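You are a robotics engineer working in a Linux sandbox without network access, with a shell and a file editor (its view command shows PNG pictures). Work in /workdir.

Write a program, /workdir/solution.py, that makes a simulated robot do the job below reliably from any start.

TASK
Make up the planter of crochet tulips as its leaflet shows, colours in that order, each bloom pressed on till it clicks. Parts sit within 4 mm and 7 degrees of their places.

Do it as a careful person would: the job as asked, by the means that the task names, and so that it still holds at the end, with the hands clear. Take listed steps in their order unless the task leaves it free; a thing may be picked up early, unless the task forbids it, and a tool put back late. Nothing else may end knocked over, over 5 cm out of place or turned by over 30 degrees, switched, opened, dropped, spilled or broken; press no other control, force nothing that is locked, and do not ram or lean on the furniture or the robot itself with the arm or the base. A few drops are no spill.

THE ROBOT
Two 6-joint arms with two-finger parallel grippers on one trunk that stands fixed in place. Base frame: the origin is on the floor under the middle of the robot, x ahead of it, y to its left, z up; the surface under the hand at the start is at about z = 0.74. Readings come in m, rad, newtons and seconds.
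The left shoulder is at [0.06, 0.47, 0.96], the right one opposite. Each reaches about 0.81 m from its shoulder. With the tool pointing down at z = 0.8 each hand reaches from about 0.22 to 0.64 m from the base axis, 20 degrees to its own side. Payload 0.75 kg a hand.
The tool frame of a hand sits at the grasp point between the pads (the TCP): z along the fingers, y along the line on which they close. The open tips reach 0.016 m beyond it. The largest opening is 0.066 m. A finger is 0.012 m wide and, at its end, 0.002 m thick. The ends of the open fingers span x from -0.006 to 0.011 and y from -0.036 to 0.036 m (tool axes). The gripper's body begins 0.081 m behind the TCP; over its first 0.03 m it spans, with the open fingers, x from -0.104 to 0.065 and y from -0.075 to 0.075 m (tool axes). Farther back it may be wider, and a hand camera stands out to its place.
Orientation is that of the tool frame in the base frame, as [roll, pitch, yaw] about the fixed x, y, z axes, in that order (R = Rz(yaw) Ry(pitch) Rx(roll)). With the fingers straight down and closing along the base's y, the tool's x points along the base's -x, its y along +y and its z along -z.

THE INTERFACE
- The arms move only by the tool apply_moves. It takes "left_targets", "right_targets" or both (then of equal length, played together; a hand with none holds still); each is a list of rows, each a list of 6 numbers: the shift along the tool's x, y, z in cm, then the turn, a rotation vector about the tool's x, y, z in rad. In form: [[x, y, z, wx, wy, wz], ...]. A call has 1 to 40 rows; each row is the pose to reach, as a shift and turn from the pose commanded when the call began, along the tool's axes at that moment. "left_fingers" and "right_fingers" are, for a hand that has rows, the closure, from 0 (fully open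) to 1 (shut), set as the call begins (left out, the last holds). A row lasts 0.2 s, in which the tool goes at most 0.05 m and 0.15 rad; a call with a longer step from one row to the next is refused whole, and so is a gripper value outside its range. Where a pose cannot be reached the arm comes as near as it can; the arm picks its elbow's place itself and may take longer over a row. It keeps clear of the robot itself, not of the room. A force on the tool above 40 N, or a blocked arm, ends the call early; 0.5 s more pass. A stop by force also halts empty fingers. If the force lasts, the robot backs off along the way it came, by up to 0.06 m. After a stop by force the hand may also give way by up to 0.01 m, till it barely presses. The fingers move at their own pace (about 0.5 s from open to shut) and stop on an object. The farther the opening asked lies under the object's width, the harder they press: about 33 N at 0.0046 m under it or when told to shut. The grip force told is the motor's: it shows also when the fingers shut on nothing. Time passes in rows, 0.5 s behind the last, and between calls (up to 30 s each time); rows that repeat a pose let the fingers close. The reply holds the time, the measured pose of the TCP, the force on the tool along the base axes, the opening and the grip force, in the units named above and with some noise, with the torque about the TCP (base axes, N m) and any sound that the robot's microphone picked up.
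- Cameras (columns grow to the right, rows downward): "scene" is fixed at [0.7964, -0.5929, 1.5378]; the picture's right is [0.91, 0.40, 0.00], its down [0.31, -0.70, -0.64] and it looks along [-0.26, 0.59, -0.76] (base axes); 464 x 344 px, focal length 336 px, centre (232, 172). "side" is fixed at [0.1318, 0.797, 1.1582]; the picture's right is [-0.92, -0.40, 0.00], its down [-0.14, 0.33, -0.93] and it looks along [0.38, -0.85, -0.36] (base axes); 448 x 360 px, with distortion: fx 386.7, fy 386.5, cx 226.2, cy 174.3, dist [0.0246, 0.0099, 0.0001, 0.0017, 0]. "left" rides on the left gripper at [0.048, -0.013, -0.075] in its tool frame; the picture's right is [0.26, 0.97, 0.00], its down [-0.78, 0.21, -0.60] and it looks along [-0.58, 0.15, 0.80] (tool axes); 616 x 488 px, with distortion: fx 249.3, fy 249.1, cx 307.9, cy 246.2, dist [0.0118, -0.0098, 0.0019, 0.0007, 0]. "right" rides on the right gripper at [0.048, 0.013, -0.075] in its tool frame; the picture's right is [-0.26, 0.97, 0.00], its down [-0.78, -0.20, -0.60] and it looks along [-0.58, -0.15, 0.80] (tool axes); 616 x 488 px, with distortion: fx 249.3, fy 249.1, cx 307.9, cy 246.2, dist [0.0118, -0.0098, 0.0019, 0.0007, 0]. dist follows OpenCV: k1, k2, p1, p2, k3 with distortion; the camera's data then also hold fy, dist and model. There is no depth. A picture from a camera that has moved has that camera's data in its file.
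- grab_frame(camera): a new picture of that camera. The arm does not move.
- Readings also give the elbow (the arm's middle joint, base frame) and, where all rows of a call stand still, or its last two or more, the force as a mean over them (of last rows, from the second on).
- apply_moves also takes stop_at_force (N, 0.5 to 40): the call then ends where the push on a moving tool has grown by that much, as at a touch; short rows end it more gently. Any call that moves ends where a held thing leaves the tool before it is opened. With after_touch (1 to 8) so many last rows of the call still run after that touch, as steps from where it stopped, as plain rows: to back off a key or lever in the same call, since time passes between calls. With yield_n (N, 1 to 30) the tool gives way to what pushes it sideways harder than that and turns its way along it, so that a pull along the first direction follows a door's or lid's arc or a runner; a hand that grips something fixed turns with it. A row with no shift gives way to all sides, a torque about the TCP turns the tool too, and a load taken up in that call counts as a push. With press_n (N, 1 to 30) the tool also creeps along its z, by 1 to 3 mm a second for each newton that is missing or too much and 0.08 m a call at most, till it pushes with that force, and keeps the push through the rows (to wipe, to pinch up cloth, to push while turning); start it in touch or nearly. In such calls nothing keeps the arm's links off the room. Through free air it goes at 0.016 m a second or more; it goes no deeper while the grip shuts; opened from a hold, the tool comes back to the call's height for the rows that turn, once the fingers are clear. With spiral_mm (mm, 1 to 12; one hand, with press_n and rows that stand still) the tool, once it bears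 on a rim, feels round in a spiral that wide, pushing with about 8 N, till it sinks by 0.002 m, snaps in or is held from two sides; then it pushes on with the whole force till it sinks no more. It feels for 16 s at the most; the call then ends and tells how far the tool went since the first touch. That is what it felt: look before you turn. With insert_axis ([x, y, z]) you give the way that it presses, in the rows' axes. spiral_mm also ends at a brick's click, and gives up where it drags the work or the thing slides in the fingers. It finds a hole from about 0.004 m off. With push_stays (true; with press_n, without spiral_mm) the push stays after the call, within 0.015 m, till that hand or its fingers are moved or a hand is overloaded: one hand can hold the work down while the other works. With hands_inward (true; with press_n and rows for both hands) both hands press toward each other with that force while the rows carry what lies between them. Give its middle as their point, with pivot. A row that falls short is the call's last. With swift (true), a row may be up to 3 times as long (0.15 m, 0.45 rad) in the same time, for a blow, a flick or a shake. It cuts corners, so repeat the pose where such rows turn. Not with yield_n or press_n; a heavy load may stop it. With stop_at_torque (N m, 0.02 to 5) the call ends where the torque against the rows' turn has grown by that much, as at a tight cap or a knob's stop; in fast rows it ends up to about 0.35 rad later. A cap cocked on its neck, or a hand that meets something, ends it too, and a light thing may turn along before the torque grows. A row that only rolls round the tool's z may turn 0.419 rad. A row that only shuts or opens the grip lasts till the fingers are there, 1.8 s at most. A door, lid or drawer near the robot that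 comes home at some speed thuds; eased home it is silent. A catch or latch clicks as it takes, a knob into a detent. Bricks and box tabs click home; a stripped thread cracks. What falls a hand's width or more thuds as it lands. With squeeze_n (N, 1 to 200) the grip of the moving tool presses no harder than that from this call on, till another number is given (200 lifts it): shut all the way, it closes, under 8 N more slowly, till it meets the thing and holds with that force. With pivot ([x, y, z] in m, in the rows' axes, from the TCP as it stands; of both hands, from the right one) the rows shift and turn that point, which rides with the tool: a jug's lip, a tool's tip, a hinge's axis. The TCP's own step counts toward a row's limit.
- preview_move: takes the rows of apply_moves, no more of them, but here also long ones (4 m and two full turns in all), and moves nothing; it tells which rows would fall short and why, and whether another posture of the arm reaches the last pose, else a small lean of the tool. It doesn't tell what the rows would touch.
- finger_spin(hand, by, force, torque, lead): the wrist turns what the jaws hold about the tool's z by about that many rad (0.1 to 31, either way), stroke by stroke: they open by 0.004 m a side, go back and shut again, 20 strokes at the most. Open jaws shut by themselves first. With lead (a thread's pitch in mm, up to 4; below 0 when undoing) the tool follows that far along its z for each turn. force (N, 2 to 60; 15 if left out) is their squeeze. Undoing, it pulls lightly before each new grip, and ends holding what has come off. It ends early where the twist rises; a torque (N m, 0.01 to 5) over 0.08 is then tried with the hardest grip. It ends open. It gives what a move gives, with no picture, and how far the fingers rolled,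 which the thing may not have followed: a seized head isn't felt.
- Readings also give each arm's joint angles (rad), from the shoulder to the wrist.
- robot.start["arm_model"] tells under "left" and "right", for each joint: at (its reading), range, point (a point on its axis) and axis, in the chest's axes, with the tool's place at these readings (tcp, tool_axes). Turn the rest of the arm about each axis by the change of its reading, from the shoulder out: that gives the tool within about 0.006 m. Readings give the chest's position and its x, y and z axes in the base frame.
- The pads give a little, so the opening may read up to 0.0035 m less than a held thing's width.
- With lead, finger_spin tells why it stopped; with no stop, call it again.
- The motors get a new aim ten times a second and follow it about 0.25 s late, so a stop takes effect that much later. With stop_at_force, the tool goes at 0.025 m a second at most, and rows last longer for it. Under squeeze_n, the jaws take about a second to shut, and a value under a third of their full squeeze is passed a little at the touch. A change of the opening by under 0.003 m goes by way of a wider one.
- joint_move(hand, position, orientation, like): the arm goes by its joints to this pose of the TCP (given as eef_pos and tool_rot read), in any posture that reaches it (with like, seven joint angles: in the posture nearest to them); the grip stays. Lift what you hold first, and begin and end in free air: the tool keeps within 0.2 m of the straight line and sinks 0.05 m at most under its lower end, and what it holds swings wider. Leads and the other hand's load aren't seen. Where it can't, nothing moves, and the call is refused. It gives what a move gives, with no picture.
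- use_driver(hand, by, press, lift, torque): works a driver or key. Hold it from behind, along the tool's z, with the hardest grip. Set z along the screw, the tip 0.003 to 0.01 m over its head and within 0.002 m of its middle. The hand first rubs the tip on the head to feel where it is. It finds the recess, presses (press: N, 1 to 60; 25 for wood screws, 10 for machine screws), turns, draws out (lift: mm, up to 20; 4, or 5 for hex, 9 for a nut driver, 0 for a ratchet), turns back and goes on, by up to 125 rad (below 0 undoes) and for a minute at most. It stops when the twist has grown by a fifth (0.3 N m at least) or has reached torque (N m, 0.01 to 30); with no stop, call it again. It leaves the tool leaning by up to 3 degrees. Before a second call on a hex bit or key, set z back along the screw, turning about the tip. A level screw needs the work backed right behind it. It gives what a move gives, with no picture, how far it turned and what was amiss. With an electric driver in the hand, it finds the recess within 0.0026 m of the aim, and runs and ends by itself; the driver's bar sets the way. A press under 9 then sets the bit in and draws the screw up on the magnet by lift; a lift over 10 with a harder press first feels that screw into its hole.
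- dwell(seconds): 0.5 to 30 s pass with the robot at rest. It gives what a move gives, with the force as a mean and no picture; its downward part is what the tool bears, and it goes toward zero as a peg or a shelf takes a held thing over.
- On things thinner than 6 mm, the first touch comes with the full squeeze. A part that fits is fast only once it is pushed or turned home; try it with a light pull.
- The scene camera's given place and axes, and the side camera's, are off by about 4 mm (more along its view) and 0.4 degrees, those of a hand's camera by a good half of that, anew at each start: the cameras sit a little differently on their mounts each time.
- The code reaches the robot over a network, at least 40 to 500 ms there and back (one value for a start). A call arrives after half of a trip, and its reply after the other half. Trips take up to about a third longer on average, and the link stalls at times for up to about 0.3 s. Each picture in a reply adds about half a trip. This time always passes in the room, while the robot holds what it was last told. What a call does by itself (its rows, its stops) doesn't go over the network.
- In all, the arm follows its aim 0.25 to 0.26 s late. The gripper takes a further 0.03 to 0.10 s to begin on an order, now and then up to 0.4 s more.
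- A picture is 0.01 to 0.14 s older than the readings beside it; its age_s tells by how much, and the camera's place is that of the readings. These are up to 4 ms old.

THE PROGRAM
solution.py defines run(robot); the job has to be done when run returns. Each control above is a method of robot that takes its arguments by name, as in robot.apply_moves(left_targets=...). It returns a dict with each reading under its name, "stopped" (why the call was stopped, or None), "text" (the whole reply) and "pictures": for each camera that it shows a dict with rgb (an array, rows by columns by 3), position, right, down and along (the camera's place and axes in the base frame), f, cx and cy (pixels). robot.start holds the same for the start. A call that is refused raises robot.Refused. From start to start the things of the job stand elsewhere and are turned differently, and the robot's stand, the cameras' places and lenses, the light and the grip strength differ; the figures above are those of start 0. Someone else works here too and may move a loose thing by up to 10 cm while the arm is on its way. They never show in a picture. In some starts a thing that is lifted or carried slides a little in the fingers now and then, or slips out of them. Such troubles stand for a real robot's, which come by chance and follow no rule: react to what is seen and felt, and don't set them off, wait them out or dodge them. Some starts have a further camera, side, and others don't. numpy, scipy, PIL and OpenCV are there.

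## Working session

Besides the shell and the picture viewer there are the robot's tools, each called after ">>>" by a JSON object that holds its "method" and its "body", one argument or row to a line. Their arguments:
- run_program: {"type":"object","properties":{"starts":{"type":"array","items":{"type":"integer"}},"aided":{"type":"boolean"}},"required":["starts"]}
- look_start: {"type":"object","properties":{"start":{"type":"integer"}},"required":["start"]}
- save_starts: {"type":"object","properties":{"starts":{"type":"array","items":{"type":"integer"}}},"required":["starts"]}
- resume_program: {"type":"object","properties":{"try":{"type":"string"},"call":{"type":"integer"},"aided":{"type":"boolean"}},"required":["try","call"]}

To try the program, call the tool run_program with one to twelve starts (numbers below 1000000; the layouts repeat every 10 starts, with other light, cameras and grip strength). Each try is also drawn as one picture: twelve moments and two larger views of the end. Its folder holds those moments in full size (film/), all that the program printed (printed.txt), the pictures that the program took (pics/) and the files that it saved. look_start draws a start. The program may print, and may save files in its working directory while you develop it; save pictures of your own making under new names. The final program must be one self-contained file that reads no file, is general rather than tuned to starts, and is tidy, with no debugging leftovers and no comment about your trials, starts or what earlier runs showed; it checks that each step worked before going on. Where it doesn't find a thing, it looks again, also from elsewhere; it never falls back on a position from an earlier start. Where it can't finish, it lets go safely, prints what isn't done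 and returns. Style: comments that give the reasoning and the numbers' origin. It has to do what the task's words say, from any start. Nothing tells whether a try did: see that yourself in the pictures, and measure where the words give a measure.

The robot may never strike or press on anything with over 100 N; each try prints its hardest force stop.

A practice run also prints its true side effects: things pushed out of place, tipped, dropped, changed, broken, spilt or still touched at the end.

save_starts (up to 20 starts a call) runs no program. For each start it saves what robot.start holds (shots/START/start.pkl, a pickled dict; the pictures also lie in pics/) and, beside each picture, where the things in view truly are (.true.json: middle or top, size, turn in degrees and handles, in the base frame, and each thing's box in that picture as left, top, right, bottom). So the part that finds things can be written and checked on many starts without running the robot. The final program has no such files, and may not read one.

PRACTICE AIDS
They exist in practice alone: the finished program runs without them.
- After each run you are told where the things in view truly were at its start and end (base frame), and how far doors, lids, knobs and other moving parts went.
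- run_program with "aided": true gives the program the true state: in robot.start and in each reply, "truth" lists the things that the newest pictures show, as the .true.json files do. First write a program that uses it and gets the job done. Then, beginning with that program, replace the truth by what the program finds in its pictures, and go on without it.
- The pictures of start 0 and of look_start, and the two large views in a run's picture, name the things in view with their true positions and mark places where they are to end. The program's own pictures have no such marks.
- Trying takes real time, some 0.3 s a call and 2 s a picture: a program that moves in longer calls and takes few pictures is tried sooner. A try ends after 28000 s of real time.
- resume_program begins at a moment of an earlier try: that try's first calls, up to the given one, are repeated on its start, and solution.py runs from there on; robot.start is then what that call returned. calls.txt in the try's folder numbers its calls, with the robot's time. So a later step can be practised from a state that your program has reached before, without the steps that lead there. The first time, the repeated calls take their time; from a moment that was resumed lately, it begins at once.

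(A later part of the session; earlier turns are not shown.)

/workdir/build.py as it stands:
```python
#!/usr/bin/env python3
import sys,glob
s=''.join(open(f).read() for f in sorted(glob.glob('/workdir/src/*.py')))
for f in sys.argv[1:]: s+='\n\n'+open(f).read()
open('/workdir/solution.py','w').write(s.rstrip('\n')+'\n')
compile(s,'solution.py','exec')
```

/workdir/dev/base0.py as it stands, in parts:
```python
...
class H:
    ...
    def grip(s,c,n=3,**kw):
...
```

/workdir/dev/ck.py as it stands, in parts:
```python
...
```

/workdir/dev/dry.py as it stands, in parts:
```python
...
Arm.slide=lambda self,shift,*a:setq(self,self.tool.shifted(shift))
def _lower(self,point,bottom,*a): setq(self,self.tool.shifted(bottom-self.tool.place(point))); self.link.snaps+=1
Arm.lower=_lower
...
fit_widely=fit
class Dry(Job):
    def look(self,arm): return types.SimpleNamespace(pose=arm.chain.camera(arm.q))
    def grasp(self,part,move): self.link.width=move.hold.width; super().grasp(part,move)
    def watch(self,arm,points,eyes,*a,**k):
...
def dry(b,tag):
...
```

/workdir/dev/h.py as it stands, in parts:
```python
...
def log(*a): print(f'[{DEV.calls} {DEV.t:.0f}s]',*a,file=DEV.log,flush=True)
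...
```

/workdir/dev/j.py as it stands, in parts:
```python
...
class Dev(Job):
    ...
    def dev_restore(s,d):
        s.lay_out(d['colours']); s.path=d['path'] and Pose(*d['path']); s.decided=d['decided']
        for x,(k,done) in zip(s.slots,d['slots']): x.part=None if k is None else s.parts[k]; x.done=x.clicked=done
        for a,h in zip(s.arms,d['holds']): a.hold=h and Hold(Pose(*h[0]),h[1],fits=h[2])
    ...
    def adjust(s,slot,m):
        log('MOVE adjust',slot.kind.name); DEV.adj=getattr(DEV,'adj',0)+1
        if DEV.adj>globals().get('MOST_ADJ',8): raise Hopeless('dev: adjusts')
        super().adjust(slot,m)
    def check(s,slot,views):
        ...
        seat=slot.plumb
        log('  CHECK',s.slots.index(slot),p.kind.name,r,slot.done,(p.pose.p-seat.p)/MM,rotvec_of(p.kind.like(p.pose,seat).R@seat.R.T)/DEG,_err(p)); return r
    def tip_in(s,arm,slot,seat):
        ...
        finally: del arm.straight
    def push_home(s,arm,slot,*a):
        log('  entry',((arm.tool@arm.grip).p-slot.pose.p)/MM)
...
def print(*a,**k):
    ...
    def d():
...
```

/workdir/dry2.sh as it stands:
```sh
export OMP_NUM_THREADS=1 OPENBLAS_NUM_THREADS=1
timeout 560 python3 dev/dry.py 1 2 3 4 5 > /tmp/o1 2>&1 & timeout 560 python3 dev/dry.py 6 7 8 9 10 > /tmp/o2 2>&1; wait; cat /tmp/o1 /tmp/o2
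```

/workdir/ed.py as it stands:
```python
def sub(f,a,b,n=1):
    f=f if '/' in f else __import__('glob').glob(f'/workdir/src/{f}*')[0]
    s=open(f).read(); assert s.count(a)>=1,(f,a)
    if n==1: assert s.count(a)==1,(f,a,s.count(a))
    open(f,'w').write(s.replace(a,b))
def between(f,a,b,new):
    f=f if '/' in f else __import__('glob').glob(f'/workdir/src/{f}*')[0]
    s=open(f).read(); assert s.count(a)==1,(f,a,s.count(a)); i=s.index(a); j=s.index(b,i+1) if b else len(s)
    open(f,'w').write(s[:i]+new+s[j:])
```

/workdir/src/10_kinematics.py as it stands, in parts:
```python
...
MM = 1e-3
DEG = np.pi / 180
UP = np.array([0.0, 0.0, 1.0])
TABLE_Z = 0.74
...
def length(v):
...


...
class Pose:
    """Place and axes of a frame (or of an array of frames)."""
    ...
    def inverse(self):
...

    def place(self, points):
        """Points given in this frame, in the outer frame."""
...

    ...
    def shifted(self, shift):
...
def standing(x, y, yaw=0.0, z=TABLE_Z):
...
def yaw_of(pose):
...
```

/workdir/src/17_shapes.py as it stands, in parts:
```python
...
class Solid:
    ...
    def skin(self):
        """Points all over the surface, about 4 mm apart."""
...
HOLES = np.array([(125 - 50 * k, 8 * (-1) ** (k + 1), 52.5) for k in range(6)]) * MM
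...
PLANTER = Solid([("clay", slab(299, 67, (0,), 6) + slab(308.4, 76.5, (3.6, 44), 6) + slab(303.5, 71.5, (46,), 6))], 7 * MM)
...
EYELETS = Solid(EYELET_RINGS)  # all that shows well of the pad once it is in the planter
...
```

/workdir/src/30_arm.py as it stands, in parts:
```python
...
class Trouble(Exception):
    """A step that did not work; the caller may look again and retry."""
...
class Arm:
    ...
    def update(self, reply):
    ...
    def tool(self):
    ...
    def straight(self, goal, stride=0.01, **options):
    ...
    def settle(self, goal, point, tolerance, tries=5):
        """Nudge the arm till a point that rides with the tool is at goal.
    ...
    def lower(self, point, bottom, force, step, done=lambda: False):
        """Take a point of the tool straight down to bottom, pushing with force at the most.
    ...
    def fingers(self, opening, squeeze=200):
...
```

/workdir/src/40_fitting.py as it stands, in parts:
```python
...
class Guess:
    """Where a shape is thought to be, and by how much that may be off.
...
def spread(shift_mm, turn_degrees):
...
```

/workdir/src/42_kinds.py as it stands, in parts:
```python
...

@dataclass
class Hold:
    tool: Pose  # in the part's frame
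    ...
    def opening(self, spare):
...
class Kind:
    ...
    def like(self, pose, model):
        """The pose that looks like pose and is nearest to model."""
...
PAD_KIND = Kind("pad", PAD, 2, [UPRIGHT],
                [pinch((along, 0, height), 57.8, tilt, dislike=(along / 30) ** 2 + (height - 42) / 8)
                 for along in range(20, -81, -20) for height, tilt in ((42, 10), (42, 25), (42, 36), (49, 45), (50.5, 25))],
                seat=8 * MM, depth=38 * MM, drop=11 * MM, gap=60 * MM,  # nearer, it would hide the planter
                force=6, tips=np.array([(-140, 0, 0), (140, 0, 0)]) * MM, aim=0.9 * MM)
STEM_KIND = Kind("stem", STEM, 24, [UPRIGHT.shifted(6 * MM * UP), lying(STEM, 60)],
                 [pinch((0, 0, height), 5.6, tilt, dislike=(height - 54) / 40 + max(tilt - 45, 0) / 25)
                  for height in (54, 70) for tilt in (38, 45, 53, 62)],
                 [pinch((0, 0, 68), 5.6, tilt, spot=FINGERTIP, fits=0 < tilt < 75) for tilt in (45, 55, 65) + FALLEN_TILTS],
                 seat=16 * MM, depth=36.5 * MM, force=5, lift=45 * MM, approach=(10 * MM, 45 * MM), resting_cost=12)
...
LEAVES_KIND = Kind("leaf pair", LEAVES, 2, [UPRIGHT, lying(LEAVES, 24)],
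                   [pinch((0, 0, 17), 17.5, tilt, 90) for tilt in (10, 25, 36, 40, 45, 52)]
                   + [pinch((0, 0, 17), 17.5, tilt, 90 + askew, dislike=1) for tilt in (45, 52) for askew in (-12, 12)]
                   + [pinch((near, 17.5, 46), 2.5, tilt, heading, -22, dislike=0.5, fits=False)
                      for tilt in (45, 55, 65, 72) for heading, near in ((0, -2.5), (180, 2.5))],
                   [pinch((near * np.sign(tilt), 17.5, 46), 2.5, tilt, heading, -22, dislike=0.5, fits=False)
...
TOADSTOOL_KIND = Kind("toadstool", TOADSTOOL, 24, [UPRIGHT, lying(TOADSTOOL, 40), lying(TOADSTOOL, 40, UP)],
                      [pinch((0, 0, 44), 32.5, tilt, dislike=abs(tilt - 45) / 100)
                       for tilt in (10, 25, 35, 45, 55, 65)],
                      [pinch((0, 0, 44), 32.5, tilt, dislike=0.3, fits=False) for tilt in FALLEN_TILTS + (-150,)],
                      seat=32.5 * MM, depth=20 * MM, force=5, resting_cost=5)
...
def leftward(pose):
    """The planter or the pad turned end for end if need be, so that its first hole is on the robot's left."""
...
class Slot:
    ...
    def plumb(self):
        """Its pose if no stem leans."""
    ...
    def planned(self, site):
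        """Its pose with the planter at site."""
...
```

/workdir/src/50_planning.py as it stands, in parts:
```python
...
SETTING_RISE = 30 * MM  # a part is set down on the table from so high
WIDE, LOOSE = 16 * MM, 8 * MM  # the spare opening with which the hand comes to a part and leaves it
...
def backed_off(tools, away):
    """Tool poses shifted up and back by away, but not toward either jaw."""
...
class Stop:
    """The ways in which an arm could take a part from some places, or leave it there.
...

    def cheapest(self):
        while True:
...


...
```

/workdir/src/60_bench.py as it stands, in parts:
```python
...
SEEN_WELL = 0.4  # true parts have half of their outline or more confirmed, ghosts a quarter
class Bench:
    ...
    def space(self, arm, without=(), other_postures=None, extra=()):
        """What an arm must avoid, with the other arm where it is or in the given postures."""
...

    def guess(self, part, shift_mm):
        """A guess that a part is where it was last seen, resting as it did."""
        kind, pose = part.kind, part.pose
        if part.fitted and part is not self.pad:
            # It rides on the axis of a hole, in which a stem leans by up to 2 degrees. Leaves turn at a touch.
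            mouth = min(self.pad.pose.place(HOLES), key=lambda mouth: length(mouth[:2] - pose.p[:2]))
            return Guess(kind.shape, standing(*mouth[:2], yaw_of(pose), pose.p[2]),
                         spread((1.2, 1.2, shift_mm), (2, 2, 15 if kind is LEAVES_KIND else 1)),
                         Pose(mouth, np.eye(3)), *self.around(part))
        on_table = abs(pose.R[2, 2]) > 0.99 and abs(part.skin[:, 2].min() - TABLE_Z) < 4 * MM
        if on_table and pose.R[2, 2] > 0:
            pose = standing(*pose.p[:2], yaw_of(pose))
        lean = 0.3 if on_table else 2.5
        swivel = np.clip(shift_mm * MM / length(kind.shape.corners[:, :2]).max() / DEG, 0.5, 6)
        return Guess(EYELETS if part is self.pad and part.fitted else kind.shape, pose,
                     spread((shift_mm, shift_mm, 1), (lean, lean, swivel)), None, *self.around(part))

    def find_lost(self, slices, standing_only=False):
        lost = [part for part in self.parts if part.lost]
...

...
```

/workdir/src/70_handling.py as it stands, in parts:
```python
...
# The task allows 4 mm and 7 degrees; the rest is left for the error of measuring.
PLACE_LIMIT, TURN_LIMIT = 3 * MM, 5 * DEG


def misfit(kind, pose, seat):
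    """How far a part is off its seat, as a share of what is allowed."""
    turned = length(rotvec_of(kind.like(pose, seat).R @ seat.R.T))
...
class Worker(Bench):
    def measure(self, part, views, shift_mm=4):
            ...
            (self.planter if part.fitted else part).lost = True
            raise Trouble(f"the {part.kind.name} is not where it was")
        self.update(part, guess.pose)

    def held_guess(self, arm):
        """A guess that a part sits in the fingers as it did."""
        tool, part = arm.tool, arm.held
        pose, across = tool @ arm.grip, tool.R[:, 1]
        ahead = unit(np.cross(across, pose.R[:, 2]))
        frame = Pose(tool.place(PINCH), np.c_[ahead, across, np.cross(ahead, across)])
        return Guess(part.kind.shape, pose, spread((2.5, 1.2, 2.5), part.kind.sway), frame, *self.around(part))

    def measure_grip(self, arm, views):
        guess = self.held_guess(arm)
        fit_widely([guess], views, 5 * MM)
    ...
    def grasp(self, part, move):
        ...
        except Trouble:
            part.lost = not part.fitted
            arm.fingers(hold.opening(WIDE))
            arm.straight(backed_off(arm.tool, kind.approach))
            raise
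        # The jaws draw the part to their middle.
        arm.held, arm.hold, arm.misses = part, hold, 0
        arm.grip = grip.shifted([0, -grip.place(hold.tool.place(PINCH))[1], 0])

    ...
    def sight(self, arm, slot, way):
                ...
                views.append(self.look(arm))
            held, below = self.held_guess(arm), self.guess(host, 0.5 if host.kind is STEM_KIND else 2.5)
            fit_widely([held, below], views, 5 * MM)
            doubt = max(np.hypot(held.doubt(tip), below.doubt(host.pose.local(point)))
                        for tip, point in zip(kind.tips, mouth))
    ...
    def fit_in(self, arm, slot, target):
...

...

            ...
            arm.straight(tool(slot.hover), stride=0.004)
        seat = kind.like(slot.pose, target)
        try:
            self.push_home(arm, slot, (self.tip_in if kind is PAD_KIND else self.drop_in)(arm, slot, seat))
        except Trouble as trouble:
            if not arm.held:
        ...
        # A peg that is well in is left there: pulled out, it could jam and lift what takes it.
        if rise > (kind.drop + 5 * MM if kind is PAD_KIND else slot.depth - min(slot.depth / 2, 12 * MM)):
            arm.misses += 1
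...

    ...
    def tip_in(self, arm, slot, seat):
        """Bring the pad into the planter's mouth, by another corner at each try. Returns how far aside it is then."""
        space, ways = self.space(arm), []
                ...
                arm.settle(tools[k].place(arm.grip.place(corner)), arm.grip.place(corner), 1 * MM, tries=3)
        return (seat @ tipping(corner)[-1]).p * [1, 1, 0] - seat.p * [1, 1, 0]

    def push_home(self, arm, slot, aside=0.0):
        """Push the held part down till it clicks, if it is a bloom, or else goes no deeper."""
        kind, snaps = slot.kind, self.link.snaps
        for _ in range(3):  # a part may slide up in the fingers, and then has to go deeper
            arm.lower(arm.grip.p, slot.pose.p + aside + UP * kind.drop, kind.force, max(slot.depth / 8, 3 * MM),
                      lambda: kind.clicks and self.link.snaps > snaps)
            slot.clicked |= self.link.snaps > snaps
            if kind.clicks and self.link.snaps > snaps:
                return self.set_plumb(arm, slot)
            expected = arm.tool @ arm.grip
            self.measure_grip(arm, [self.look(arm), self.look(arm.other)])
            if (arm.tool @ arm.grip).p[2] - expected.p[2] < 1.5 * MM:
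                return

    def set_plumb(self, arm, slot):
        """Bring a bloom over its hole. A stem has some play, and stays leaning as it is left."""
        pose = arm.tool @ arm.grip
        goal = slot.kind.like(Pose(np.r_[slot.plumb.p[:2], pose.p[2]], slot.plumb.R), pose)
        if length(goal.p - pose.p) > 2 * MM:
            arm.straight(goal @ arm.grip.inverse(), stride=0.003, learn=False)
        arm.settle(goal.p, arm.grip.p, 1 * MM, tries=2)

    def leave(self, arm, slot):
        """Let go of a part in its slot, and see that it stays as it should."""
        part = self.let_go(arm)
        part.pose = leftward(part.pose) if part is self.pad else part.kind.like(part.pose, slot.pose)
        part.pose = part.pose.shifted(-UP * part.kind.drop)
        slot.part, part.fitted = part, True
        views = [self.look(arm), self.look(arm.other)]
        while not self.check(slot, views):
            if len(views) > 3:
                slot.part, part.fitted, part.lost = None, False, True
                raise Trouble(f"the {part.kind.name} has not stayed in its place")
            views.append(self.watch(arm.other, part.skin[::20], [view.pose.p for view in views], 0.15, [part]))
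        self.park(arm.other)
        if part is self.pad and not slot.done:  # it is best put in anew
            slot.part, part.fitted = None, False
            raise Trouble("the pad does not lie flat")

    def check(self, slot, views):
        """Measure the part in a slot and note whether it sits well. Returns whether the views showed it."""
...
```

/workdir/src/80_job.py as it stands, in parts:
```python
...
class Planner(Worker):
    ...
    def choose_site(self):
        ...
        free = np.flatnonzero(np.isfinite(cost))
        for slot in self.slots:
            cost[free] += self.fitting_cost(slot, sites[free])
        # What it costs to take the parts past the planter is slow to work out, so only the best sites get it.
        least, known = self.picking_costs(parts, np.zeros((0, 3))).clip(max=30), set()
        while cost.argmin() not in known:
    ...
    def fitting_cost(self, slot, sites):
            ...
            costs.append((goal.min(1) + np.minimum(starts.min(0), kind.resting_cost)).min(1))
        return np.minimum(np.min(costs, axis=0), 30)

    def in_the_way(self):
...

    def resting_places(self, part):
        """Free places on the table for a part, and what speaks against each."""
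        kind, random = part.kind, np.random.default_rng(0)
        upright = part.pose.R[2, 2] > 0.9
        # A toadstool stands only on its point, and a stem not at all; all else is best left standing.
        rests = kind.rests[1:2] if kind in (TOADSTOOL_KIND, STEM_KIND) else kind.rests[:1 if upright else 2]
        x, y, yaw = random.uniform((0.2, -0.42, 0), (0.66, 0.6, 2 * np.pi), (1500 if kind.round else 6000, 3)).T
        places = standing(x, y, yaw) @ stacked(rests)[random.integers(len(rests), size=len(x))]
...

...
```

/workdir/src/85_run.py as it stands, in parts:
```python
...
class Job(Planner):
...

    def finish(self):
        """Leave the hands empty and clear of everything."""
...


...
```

```bash
cd /workdir && python3 - <<'E'
from ed import *
between('60','    def guess(self, part, shift_mm):','    def find_lost','''    def guess(self, part, shift_mm):
        """A guess that a part is where it was last seen, resting as it did."""
        kind, pose, lean = part.kind, part.pose, 2.5
        if part is self.pad and part.fitted:
            pose, lean = standing(*pose.p[:2], yaw_of(pose), pose.p[2]), 0.1
        elif abs(pose.R[2, 2]) > 0.99 and abs(part.skin[:, 2].min() - TABLE_Z) < 4 * MM:
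            pose, lean = standing(*pose.p[:2], yaw_of(pose)) if pose.R[2, 2] > 0 else pose, 0.3
        swivel = np.clip(shift_mm * MM / length(kind.shape.corners[:, :2]).max() / DEG, 0.5, 6)
        return Guess(kind.shape, pose, spread((shift_mm, shift_mm, 1), (lean, lean, swivel)), None, *self.around(part))

    def planted_guess(self, part, rise_mm):
        """A guess that a part rides on the axis of its hole, in which a stem may lean. Leaves turn at a touch."""
        mouth = min(self.pad.pose.place(HOLES), key=lambda mouth: length(mouth[:2] - part.pose.p[:2]))
        return Guess(part.kind.shape, standing(*mouth[:2], yaw_of(part.pose), part.pose.p[2]),
                     spread((1.5, 1.5, rise_mm), (2, 2, 15 if part.kind is LEAVES_KIND else 1)),
                     Pose(mouth, np.eye(3)), *self.around(part))

''')
sub('70','''PLACE_LIMIT, TURN_LIMIT = 3 * MM, 5 * DEG
''','''PLACE_LIMIT, TURN_LIMIT = 3 * MM, 5 * DEG
# A tulip stands on its stem's flat tip, 3.5 mm wide, and rights itself if its bloom is
# this near to plumb. From farther out it slowly sinks to the side of its hole, by 6 mm.
LEAN_LIMIT = 2.2 * MM
''')
sub('70','''            raise Trouble(f"the {part.kind.name} is not where it was")
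        self.update(part, guess.pose)
''','''            raise Trouble(f"the {part.kind.name} is not where it was")
        if part.fitted:  # its place on the pad is known better than one picture tells
            middle = part.kind.shape.middle
            self.update(self.pad, self.pad.pose.shifted(guess.pose.place(middle) - part.pose.place(middle)))
        self.update(part, guess.pose)

    def fit_over_pad(self, guesses, views, reach):
        """Fit guesses together with the pad, which slides at a touch, so that their way to its holes is known well."""
        pad = self.guess(self.pad, 2.5)
        fit_widely(guesses + [pad], views, reach)
        if pad.agreement > SEEN_WELL:
            self.update(self.pad, pad.pose)
''')
sub('70','''            part.lost = not part.fitted
            arm.fingers(hold.opening(WIDE))
            arm.straight(backed_off(arm.tool, kind.approach))
            raise
''','''            arm.fingers(hold.opening(WIDE))
            arm.straight(backed_off(arm.tool, kind.approach))
            self.measure(part, [self.look(arm)])
            raise
''')
sub('70','''            held, below = self.held_guess(arm), self.guess(host, 0.5 if host.kind is STEM_KIND else 2.5)
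            fit_widely([held, below], views, 5 * MM)
''','''            held = self.held_guess(arm)
            if host.kind is STEM_KIND:
                below = self.planted_guess(host, 0.5)
                self.fit_over_pad([held, below], views, 5 * MM)
            else:
                below = replace(self.guess(host, 2.5), shape=EYELETS if host is self.pad else PLANTER)
                fit_widely([held, below], views, 5 * MM)
''')
sub('70','''        seat = kind.like(slot.pose, target)
        try:
            self.push_home''','''        seat = kind.like(slot.pose, target)
        self.link.pressing = slot if kind.clicks else None
        try:
            self.push_home''')
sub('70','''        if rise > (kind.drop + 5 * MM if kind is PAD_KIND else slot.depth - min(slot.depth / 2, 12 * MM)):''',
'''        if not slot.clicked and rise > (kind.drop + 5 * MM if kind is PAD_KIND else max(slot.depth / 2, slot.depth - 12 * MM)):''')
sub('70','''by another corner at each try. Returns how far aside it is then."""''','''by another corner at each try. It ends in the middle."""''')
sub('70','''        return (seat @ tipping(corner)[-1]).p * [1, 1, 0] - seat.p * [1, 1, 0]
''','''        return 0.0
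''')
between('70','    def push_home(self',None,'''    def push_home(self, arm, slot, aside=0.0):
        """Push the held part down till it clicks, if it is a bloom, or else goes no deeper."""
        kind = slot.kind
        for _ in range(3):  # a part may slide up in the fingers, and then has to go deeper
            if not slot.clicked:
                arm.lower(arm.grip.p, slot.pose.p + aside + UP * kind.drop, kind.force, max(slot.depth / 8, 3 * MM),
                          lambda: slot.clicked)
            if slot.clicked:
                return self.set_plumb(arm, slot)
            expected = arm.tool @ arm.grip
            self.measure_grip(arm, [self.look(arm), self.look(arm.other)])
            if (arm.tool @ arm.grip).p[2] - expected.p[2] < 1.5 * MM:
                return

    def set_plumb(self, arm, slot):
        """Bring a bloom straight over its hole."""
        pose, middle = arm.tool @ arm.grip, slot.kind.shape.middle
        goal = slot.kind.like(Pose(np.r_[slot.plumb.p[:2], pose.p[2]], slot.plumb.R), pose)
        if length(goal.p - pose.p) > 2 * MM:
            arm.straight(goal @ arm.grip.inverse(), stride=0.003, learn=False)
        arm.settle(goal.place(middle), arm.grip.place(middle), 0.7 * MM, tries=4)

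    def leave(self, arm, slot):
        """Let go of a part in its slot, and see that it stays as it should."""
        part = self.let_go(arm)
        part.pose = leftward(part.pose) if part is self.pad else part.kind.like(part.pose, slot.pose)
        part.pose = part.pose.shifted(-UP * part.kind.drop)
        slot.part, part.fitted = part, True
        views = [self.look(arm), self.look(arm.other)]
        doubt = self.check(slot, views)
        while doubt > (LEAN_LIMIT / 2 if part.kind.clicks else 2 * PLACE_LIMIT) and len(views) < 4:
            views.append(self.watch(arm.other, part.skin[::20], [view.pose.p for view in views], 0.15, [part]))
            doubt = self.check(slot, views)
        if np.isinf(doubt) and not slot.clicked:
            slot.part, part.fitted, part.lost = None, False, True
            raise Trouble(f"the {part.kind.name} has not stayed in its place")
        self.park(arm.other)
        if part is self.pad and not slot.done:  # it is best put in anew
            slot.part, part.fitted = None, False
            raise Trouble("the pad does not lie flat")

    def check(self, slot, views):
        """Measure the part in a slot and note whether it sits well. Returns the measure's error, inf if it wasn't seen."""
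        part, middle = slot.part, slot.kind.shape.middle
        if part is self.pad:  # it may have stuck on its way down
            guess = replace(self.guess(part, 3), spread=spread((3, 3, 6), (2.5, 2.5, 1.2)))
            fit_widely([guess], views, 6 * MM)
        else:
            guess = self.planted_guess(part, 3)
            self.fit_over_pad([guess], views, 6 * MM)
        if guess.agreement < SEEN_WELL:
            return np.inf
        part.pose = part.kind.like(guess.pose, part.pose)
        seat = Pose(np.r_[part.pose.p[:2], slot.plumb.p[2]], slot.plumb.R)  # what takes it holds it sideways
        slot.done = misfit(part.kind, part.pose, seat) < 1
        if slot.done and part.kind is STEM_KIND:  # the hole's floor tells its height better than its small top does
            part.pose = part.pose.shifted(seat.p - part.pose.p)
        if part.kind.clicks:
            slot.done &= slot.clicked and length((part.pose.place(middle) - slot.plumb.p)[:2]) < LEAN_LIMIT
        return guess.doubt(middle)

    def adjust(self, slot, move):
        """Take hold of a part that is in its slot, but askew or too high, and put it right."""
        arm, kind = move.arm, slot.kind
        self.link.pressing = slot if kind.clicks else None
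        self.grasp(slot.part, move)
        try:
            if not slot.clicked:  # lifted a little, it turns without dragging the pad along
                pose = arm.tool @ arm.grip
                goal = Pose(pose.p + 2 * MM * UP, kind.like(slot.pose, pose).R)
                arm.straight(goal @ arm.grip.inverse(), stride=0.003, relax=False)
            self.push_home(arm, slot)
        finally:
            if arm.held:
                self.leave(arm, slot)
''')
sub('85','''        for slot in self.slots:
            self.check(slot, views)
''','''        for slot in self.slots:
            if slot.kind is not STEM_KIND:  # a stem sits well if its bloom does
                self.check(slot, views)
''')
sub('80','''        return np.minimum(np.min(costs, axis=0), 30)
''','''        # Both arms must get near: one to hold the part and one to watch.
        farther = np.max([length(slot.planned(sites).p - arm.chain.shoulder) for arm in self.arms], axis=0)
        return np.minimum(np.min(costs, axis=0), 30) + 10 * np.maximum(farther - 0.8, 0)
''')
sub('80','''    def resting_places(self, part):
        """Free places on the table for a part, and what speaks against each."""
        kind, random = part.kind, np.random.default_rng(0)
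        upright = part.pose.R[2, 2] > 0.9
        # A toadstool stands only on its point, and a stem not at all; all else is best left standing.
        rests = kind.rests[1:2] if kind in (TOADSTOOL_KIND, STEM_KIND) else kind.rests[:1 if upright else 2]
''','''    def resting_places(self, part, rests=None):
        """Free places on the table for a part, in one of these rests, and what speaks against each."""
        kind, random = part.kind, np.random.default_rng(0)
        upright = part.pose.R[2, 2] > 0.9
        # A toadstool stands only on its point, and a stem not at all; all else is best left standing.
        rests = rests or (kind.rests[1:2] if kind in (TOADSTOOL_KIND, STEM_KIND) else kind.rests[:1 if upright else 2])
''')
between('50','    def cheapest(self):','@dataclass\nclass Move','''    def best(self):
        """The cheapest way: its place, turn and hold."""
        while True:
            way = np.unravel_index(self.cost.argmin(), self.cost.shape)
            if way in self.checked or np.isinf(self.cost[way]):
                return way
            self.check(way)

    def cheapest(self):
        return self.cost[self.best()]


''')
between('85','    def finish(self):',None,'''    def put_away(self, arm):
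        """Put a held part down on the nearest free spot, just as it hangs in the fingers."""
        part, pose = arm.held, arm.tool @ arm.grip
        rest = Pose(-(part.kind.shape.corners @ pose.R[2]).min() * UP, pose.R)
        stop = Stop(self.space(arm), part.kind, self.resting_places(part, [rest])[0],
                    [Hold(arm.grip.inverse(), arm.hold.width)], SETTING_RISE)
        self.set_down(arm, stop.places[stop.best()[:2]])

    def finish(self):
        """Leave the hands empty and clear of everything."""
        for arm in self.arms:
            with contextlib.suppress(Trouble):
                if arm.held:
                    self.put_away(arm)
            with contextlib.suppress(Trouble):
                if arm.held:
                    self.let_go(arm)
            self.retreat(arm)


def run(robot):
    job = Job(robot)
    try:
        job.begin()
        job.work()
    except (Hopeless, Trouble) as reason:
        print(f"Giving up: {reason}.")
    finally:
        job.finish()
    undone = [slot.kind.name for slot in job.slots if not slot.done] if job.slots else ["all parts"]
    print("Not fitted as they should be: " + ", ".join(undone) if undone else "The planter is made up.")
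''')
sub('dev/dry.py',"self.link.snaps+=1","self.link.pressing and setattr(self.link.pressing,'clicked',True)")
sub('dev/j.py',"log('  CHECK',s.slots.index(slot),p.kind.name,r,slot.done,(p.pose.p-seat.p)/MM,","m=p.kind.shape.middle*UP*p.kind.clicks\n        log('  CHECK',s.slots.index(slot),p.kind.name,'%.1f'%(r/MM),slot.done,(p.pose.place(m)-seat.place(m))/MM,")
sub('dev/j.py',"for x,(k,done) in zip(s.slots,d['slots']): x.part=None if k is None else s.parts[k]; x.done=x.clicked=done","for x,(k,done) in zip(s.slots,d['slots']): x.part=None if k is None else s.parts[k]; x.done=done; x.clicked=x.kind.clicks and k is not None")
sub('dev/ck.py',"x.done=x.clicked=done","x.done=done; x.clicked=x.kind.clicks and k is not None")
sub('dev/j.py',"globals().get('MOST_ADJ',8)","globals().get('MOST_ADJ',16)")
sub('dev/j.py',"""    def push_home(s,arm,slot,*a):""","""    def set_plumb(s,arm,slot):
        m=slot.kind.shape.middle*UP; b=((arm.tool@arm.grip).place(m)-slot.plumb.place(m))/MM
        super().set_plumb(arm,slot); log('  plumb',b,'->',((arm.tool@arm.grip).place(m)-slot.plumb.place(m))/MM)
    def push_home(s,arm,slot,*a):""")
E
cat dev/few.py dry2.sh; sh dry2.sh 2>&1 | cut -c1-420
```

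```text
MOST_TROUBLES=3
export OMP_NUM_THREADS=1 OPENBLAS_NUM_THREADS=1
timeout 560 python3 dev/dry.py 1 2 3 4 5 > /tmp/o1 2>&1 & timeout 560 python3 dev/dry.py 6 7 8 9 10 > /tmp/o2 2>&1; wait; cat /tmp/o1 /tmp/o2
1 site [52,6,100] 10s pa>[28,4]:L3.0 DRAG:L0.9@19[52,6,100] pa:L1.2 (27,87) (34,117) st:L0.1 (21,102) st:L0.4 (21,102) st:L0.4 (21,102) st:L0.0 (21,102) st:L0.5 (21,117) le:L1.9 (26,72) le:L2.0 (26,57) le>[23,15]:L5.7 le:R2.1 (21,91) le:L2.1 (21,72) le>[65,48]:L5.6 le:L2.2 (26,87) re>[34,-10]:R3.2 re:L0.0 (21,116) ye:L0.0 (21,116) pu:R0.6 (21,84) wh:R0.1 (21,106) pi:R0.1 (21,106) to:R0.1 (21,91) DONE 38s
2 site [38,4,177] 11s pa>[39,-13]:R2.8 re>[37,36]:L4.2 DRAG:L0.0@0[38,4,177] pa:R1.2 (27,93) (27,63) st:L0.0 (21,101) st:L0.4 (21,101) st:L0.4 (26,101) st:L0.0 (21,101) st:L0.5 (26,102) le:L1.9 (21,116) le:L2.3 (17,132) le:L4.1 (17,120) le>[63,50]:L5.4 le:L2.1 (17,117) le>[64,16]:L5.4 le:L2.2 (21,116) re:L0.0 (21,123) ye:R0.6 (17,123) pu:R0.6 (21,106) wh:R0.1 (17,137) pi:R2.6 (21,108) to:L1.3 (26,117) DONE 39s
3 site [40,-1,72] 20s wh>[55,-19]:R3.0 pa>[28,33]:L3.2 to>[20,15]:L6.8 DRAG:L0.1@0[40,-1,72] pa:L1.2 (27,84) (34,114) st:L0.0 (21,99) st:L0.4 (21,98) st:L0.4 (21,98) st:L0.0 (21,98) st:L0.5 (21,98) le>[44,48]:L5.4 le:L2.4 (21,114) le:L1.9 (17,114) le>[39,57]:L5.1 le:L2.1 (21,114) le>[62,57]:L5.7 le:L2.1 (21,114) le>[64,49]:L6.7 le:L2.1 (17,114) re:L0.1 (21,112) ye:R1.4 (17,101) pu:R0.0 (21,108) wh:R0.0 (17,123) pi:R0
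4 site [48,4,80] 56s pu>[31,-14]:R2.9 pi>[55,-21]:R2.9 ye>[24,7]:L3.1 DRAG:L0.0@0[48,4,80] re>[25,26]:L7.0 pa:L1.2 (27,104) (27,74) st:L0.0 (26,88) st:L0.4 (21,103) st:L0.4 (21,103) st:L0.0 (21,103) st:L0.5 (26,88) le:L2.2 (21,89) le:L2.1 (21,104) le:L2.2 (21,104) le:L2.3 (26,103) le>[61,26]:L5.9 le:L2.2 (21,103) re:L0.0 (21,103) ye:L0.0 (17,118) pu:R0.2 (37,103) wh:R0.0 (21,117) pi:R0.0 (21,117) to:L0.6 (21,104) DON
5 site [52,-1,73] 4s pa>[26,6]:R3.4 DRAG:R0.8@-19[52,-1,73] pa:R1.2 (27,94) (34,64) st:L0.4 (21,100) st:L0.5 (26,85) st:L0.4 (21,100) st:L0.5 (26,84) st:L0.0 (26,84) le:L2.3 (37,100) le:L2.1 (21,115) le>[32,10]:L5.6 le:R2.1 (26,65) le>[62,35]:L5.3 le:L2.2 (21,100) le>[60,31]:L6.3 le:L2.1 (17,115) re:R2.9 (17,110) ye:L0.0 (21,114) pu:R0.2 (21,94) wh:R0.0 (21,109) pi:R0.0 (21,109) to:R0.2 (21,110) DONE 28s
6 site [46,-4,67] 6s pi>[23,-9]:R2.9 pa>[28,-37]:R3.6 DRAG:R0.7@0[46,-4,67] pa:R1.2 (27,87) (34,117) st:L0.1 (21,104) st:L0.4 (21,104) st:L0.4 (21,104) st:L0.5 (26,89) st:L0.0 (21,89) le:L2.1 (21,104) le:L1.9 (17,119) le:L3.6 (17,119) le:L2.2 (21,104) le>[62,34]:L5.7 le:L2.1 (17,104) re:R0.7 (17,119) ye:R0.1 (21,103) pu:R0.0 (21,103) wh:R0.0 (21,103) pi:R0.0 (21,103) to:L1.1 (21,105) DONE 31s
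7 site [30,-1,75] 10s ye>[33,-32]:R2.8 pa>[36,-40]:R3.6 DRAG:R1.5@-20[30,-1,75] pa:R1.2 (27,94) (27,64) st:L0.0 (26,82) st:L0.4 (26,97) st:L0.4 (26,97) st:L0.0 (26,97) st:L0.5 (21,113) le:L1.6 (26,128) le>[34,32]:L5.3 le:L2.2 (21,112) le>[55,42]:L6.0 le:L2.7 (21,112) le>[26,20]:L5.7 le:L2.3 (21,112) le>[62,31]:L9.2 le:L2.3 (21,126) re:R0.0 (21,112) ye:R0.0 (21,112) pu:R0.5 (17,128) wh:R0.0 (21,112) pi:R0.0 (21,112) t
8 site [30,-1,81] 37s ye>[34,-31]:R2.8 pi>[53,-35]:R3.3 pa>[59,50]:L3.5 DRAG:R0.7@-20[30,-1,81] pa:L1.2 (27,86) (34,116) st:L0.0 (21,105) st:L0.4 (26,105) st:L0.4 (26,105) st:L0.0 (26,104) st:L0.5 (21,105) le:L1.4 (21,135) le:L2.1 (21,105) le:L4.7 (21,105) le:L4.6 (21,105) le:L4.8 (21,119) re:R0.3 (21,116) ye:R0.0 (17,116) pu:L6.6 (17,106) wh:R0.0 (17,116) pi:R0.0 (17,116) to>[44,-11]:L8.6 to:R1.1 (21,117) DONE 73s
9 site [30,6,74] 52s pi>[32,-22]:R3.0 pa>[29,47]:L3.3 DRAG:L0.0@0[30,6,74] pa:L1.2 (34,96) (34,126) st:L0.0 (26,97) st:L0.4 (26,82) st:L0.4 (26,97) st:L0.0 (26,97) st:L0.5 (21,112) le:L1.7 (21,143) le:L1.8 (21,143) le:L2.7 (21,112) le>[58,45]:L5.4 le:L2.3 (21,112) le>[64,41]:L6.4 le:L2.3 (21,111) re:R0.7 (21,112) ye:R0.1 (21,112) pu:R3.3 (17,105) wh:R0.0 (21,112) pi:R0.0 (21,112) to>[42,11]:L7.4 to:R1.0 (26,97) DONE 
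10 site [34,-8,56] 7s ye>[45,-32]:R2.7 wh>[34,-35]:R2.7 pa>[26,18]:L3.5 DRAG:L1.4@40[34,-8,56] pa:L1.3 (27,86) (27,108) st:L0.0 (21,101) st:L0.4 (26,86) st:L0.4 (26,86) st:L0.5 (26,101) st:L0.0 (21,101) le:L2.6 (21,101) le:L2.2 (17,116) le:L2.2 (21,116) le:L2.8 (21,116) le>[64,34]:L5.7 le:L2.1 (17,116) re:R0.0 (17,122) ye:R0.0 (21,107) pu:R0.0 (17,122) wh:R0.0 (17,122) pi:R0.0 (17,122) to:R0.3 (21,108) DONE 38s
```

```bash
cd /workdir && echo "MOST_TROUBLES=6" > dev/few.py && ./build.py dev/h.py dev/j.py dev/few.py
```

```text
(no output)
```

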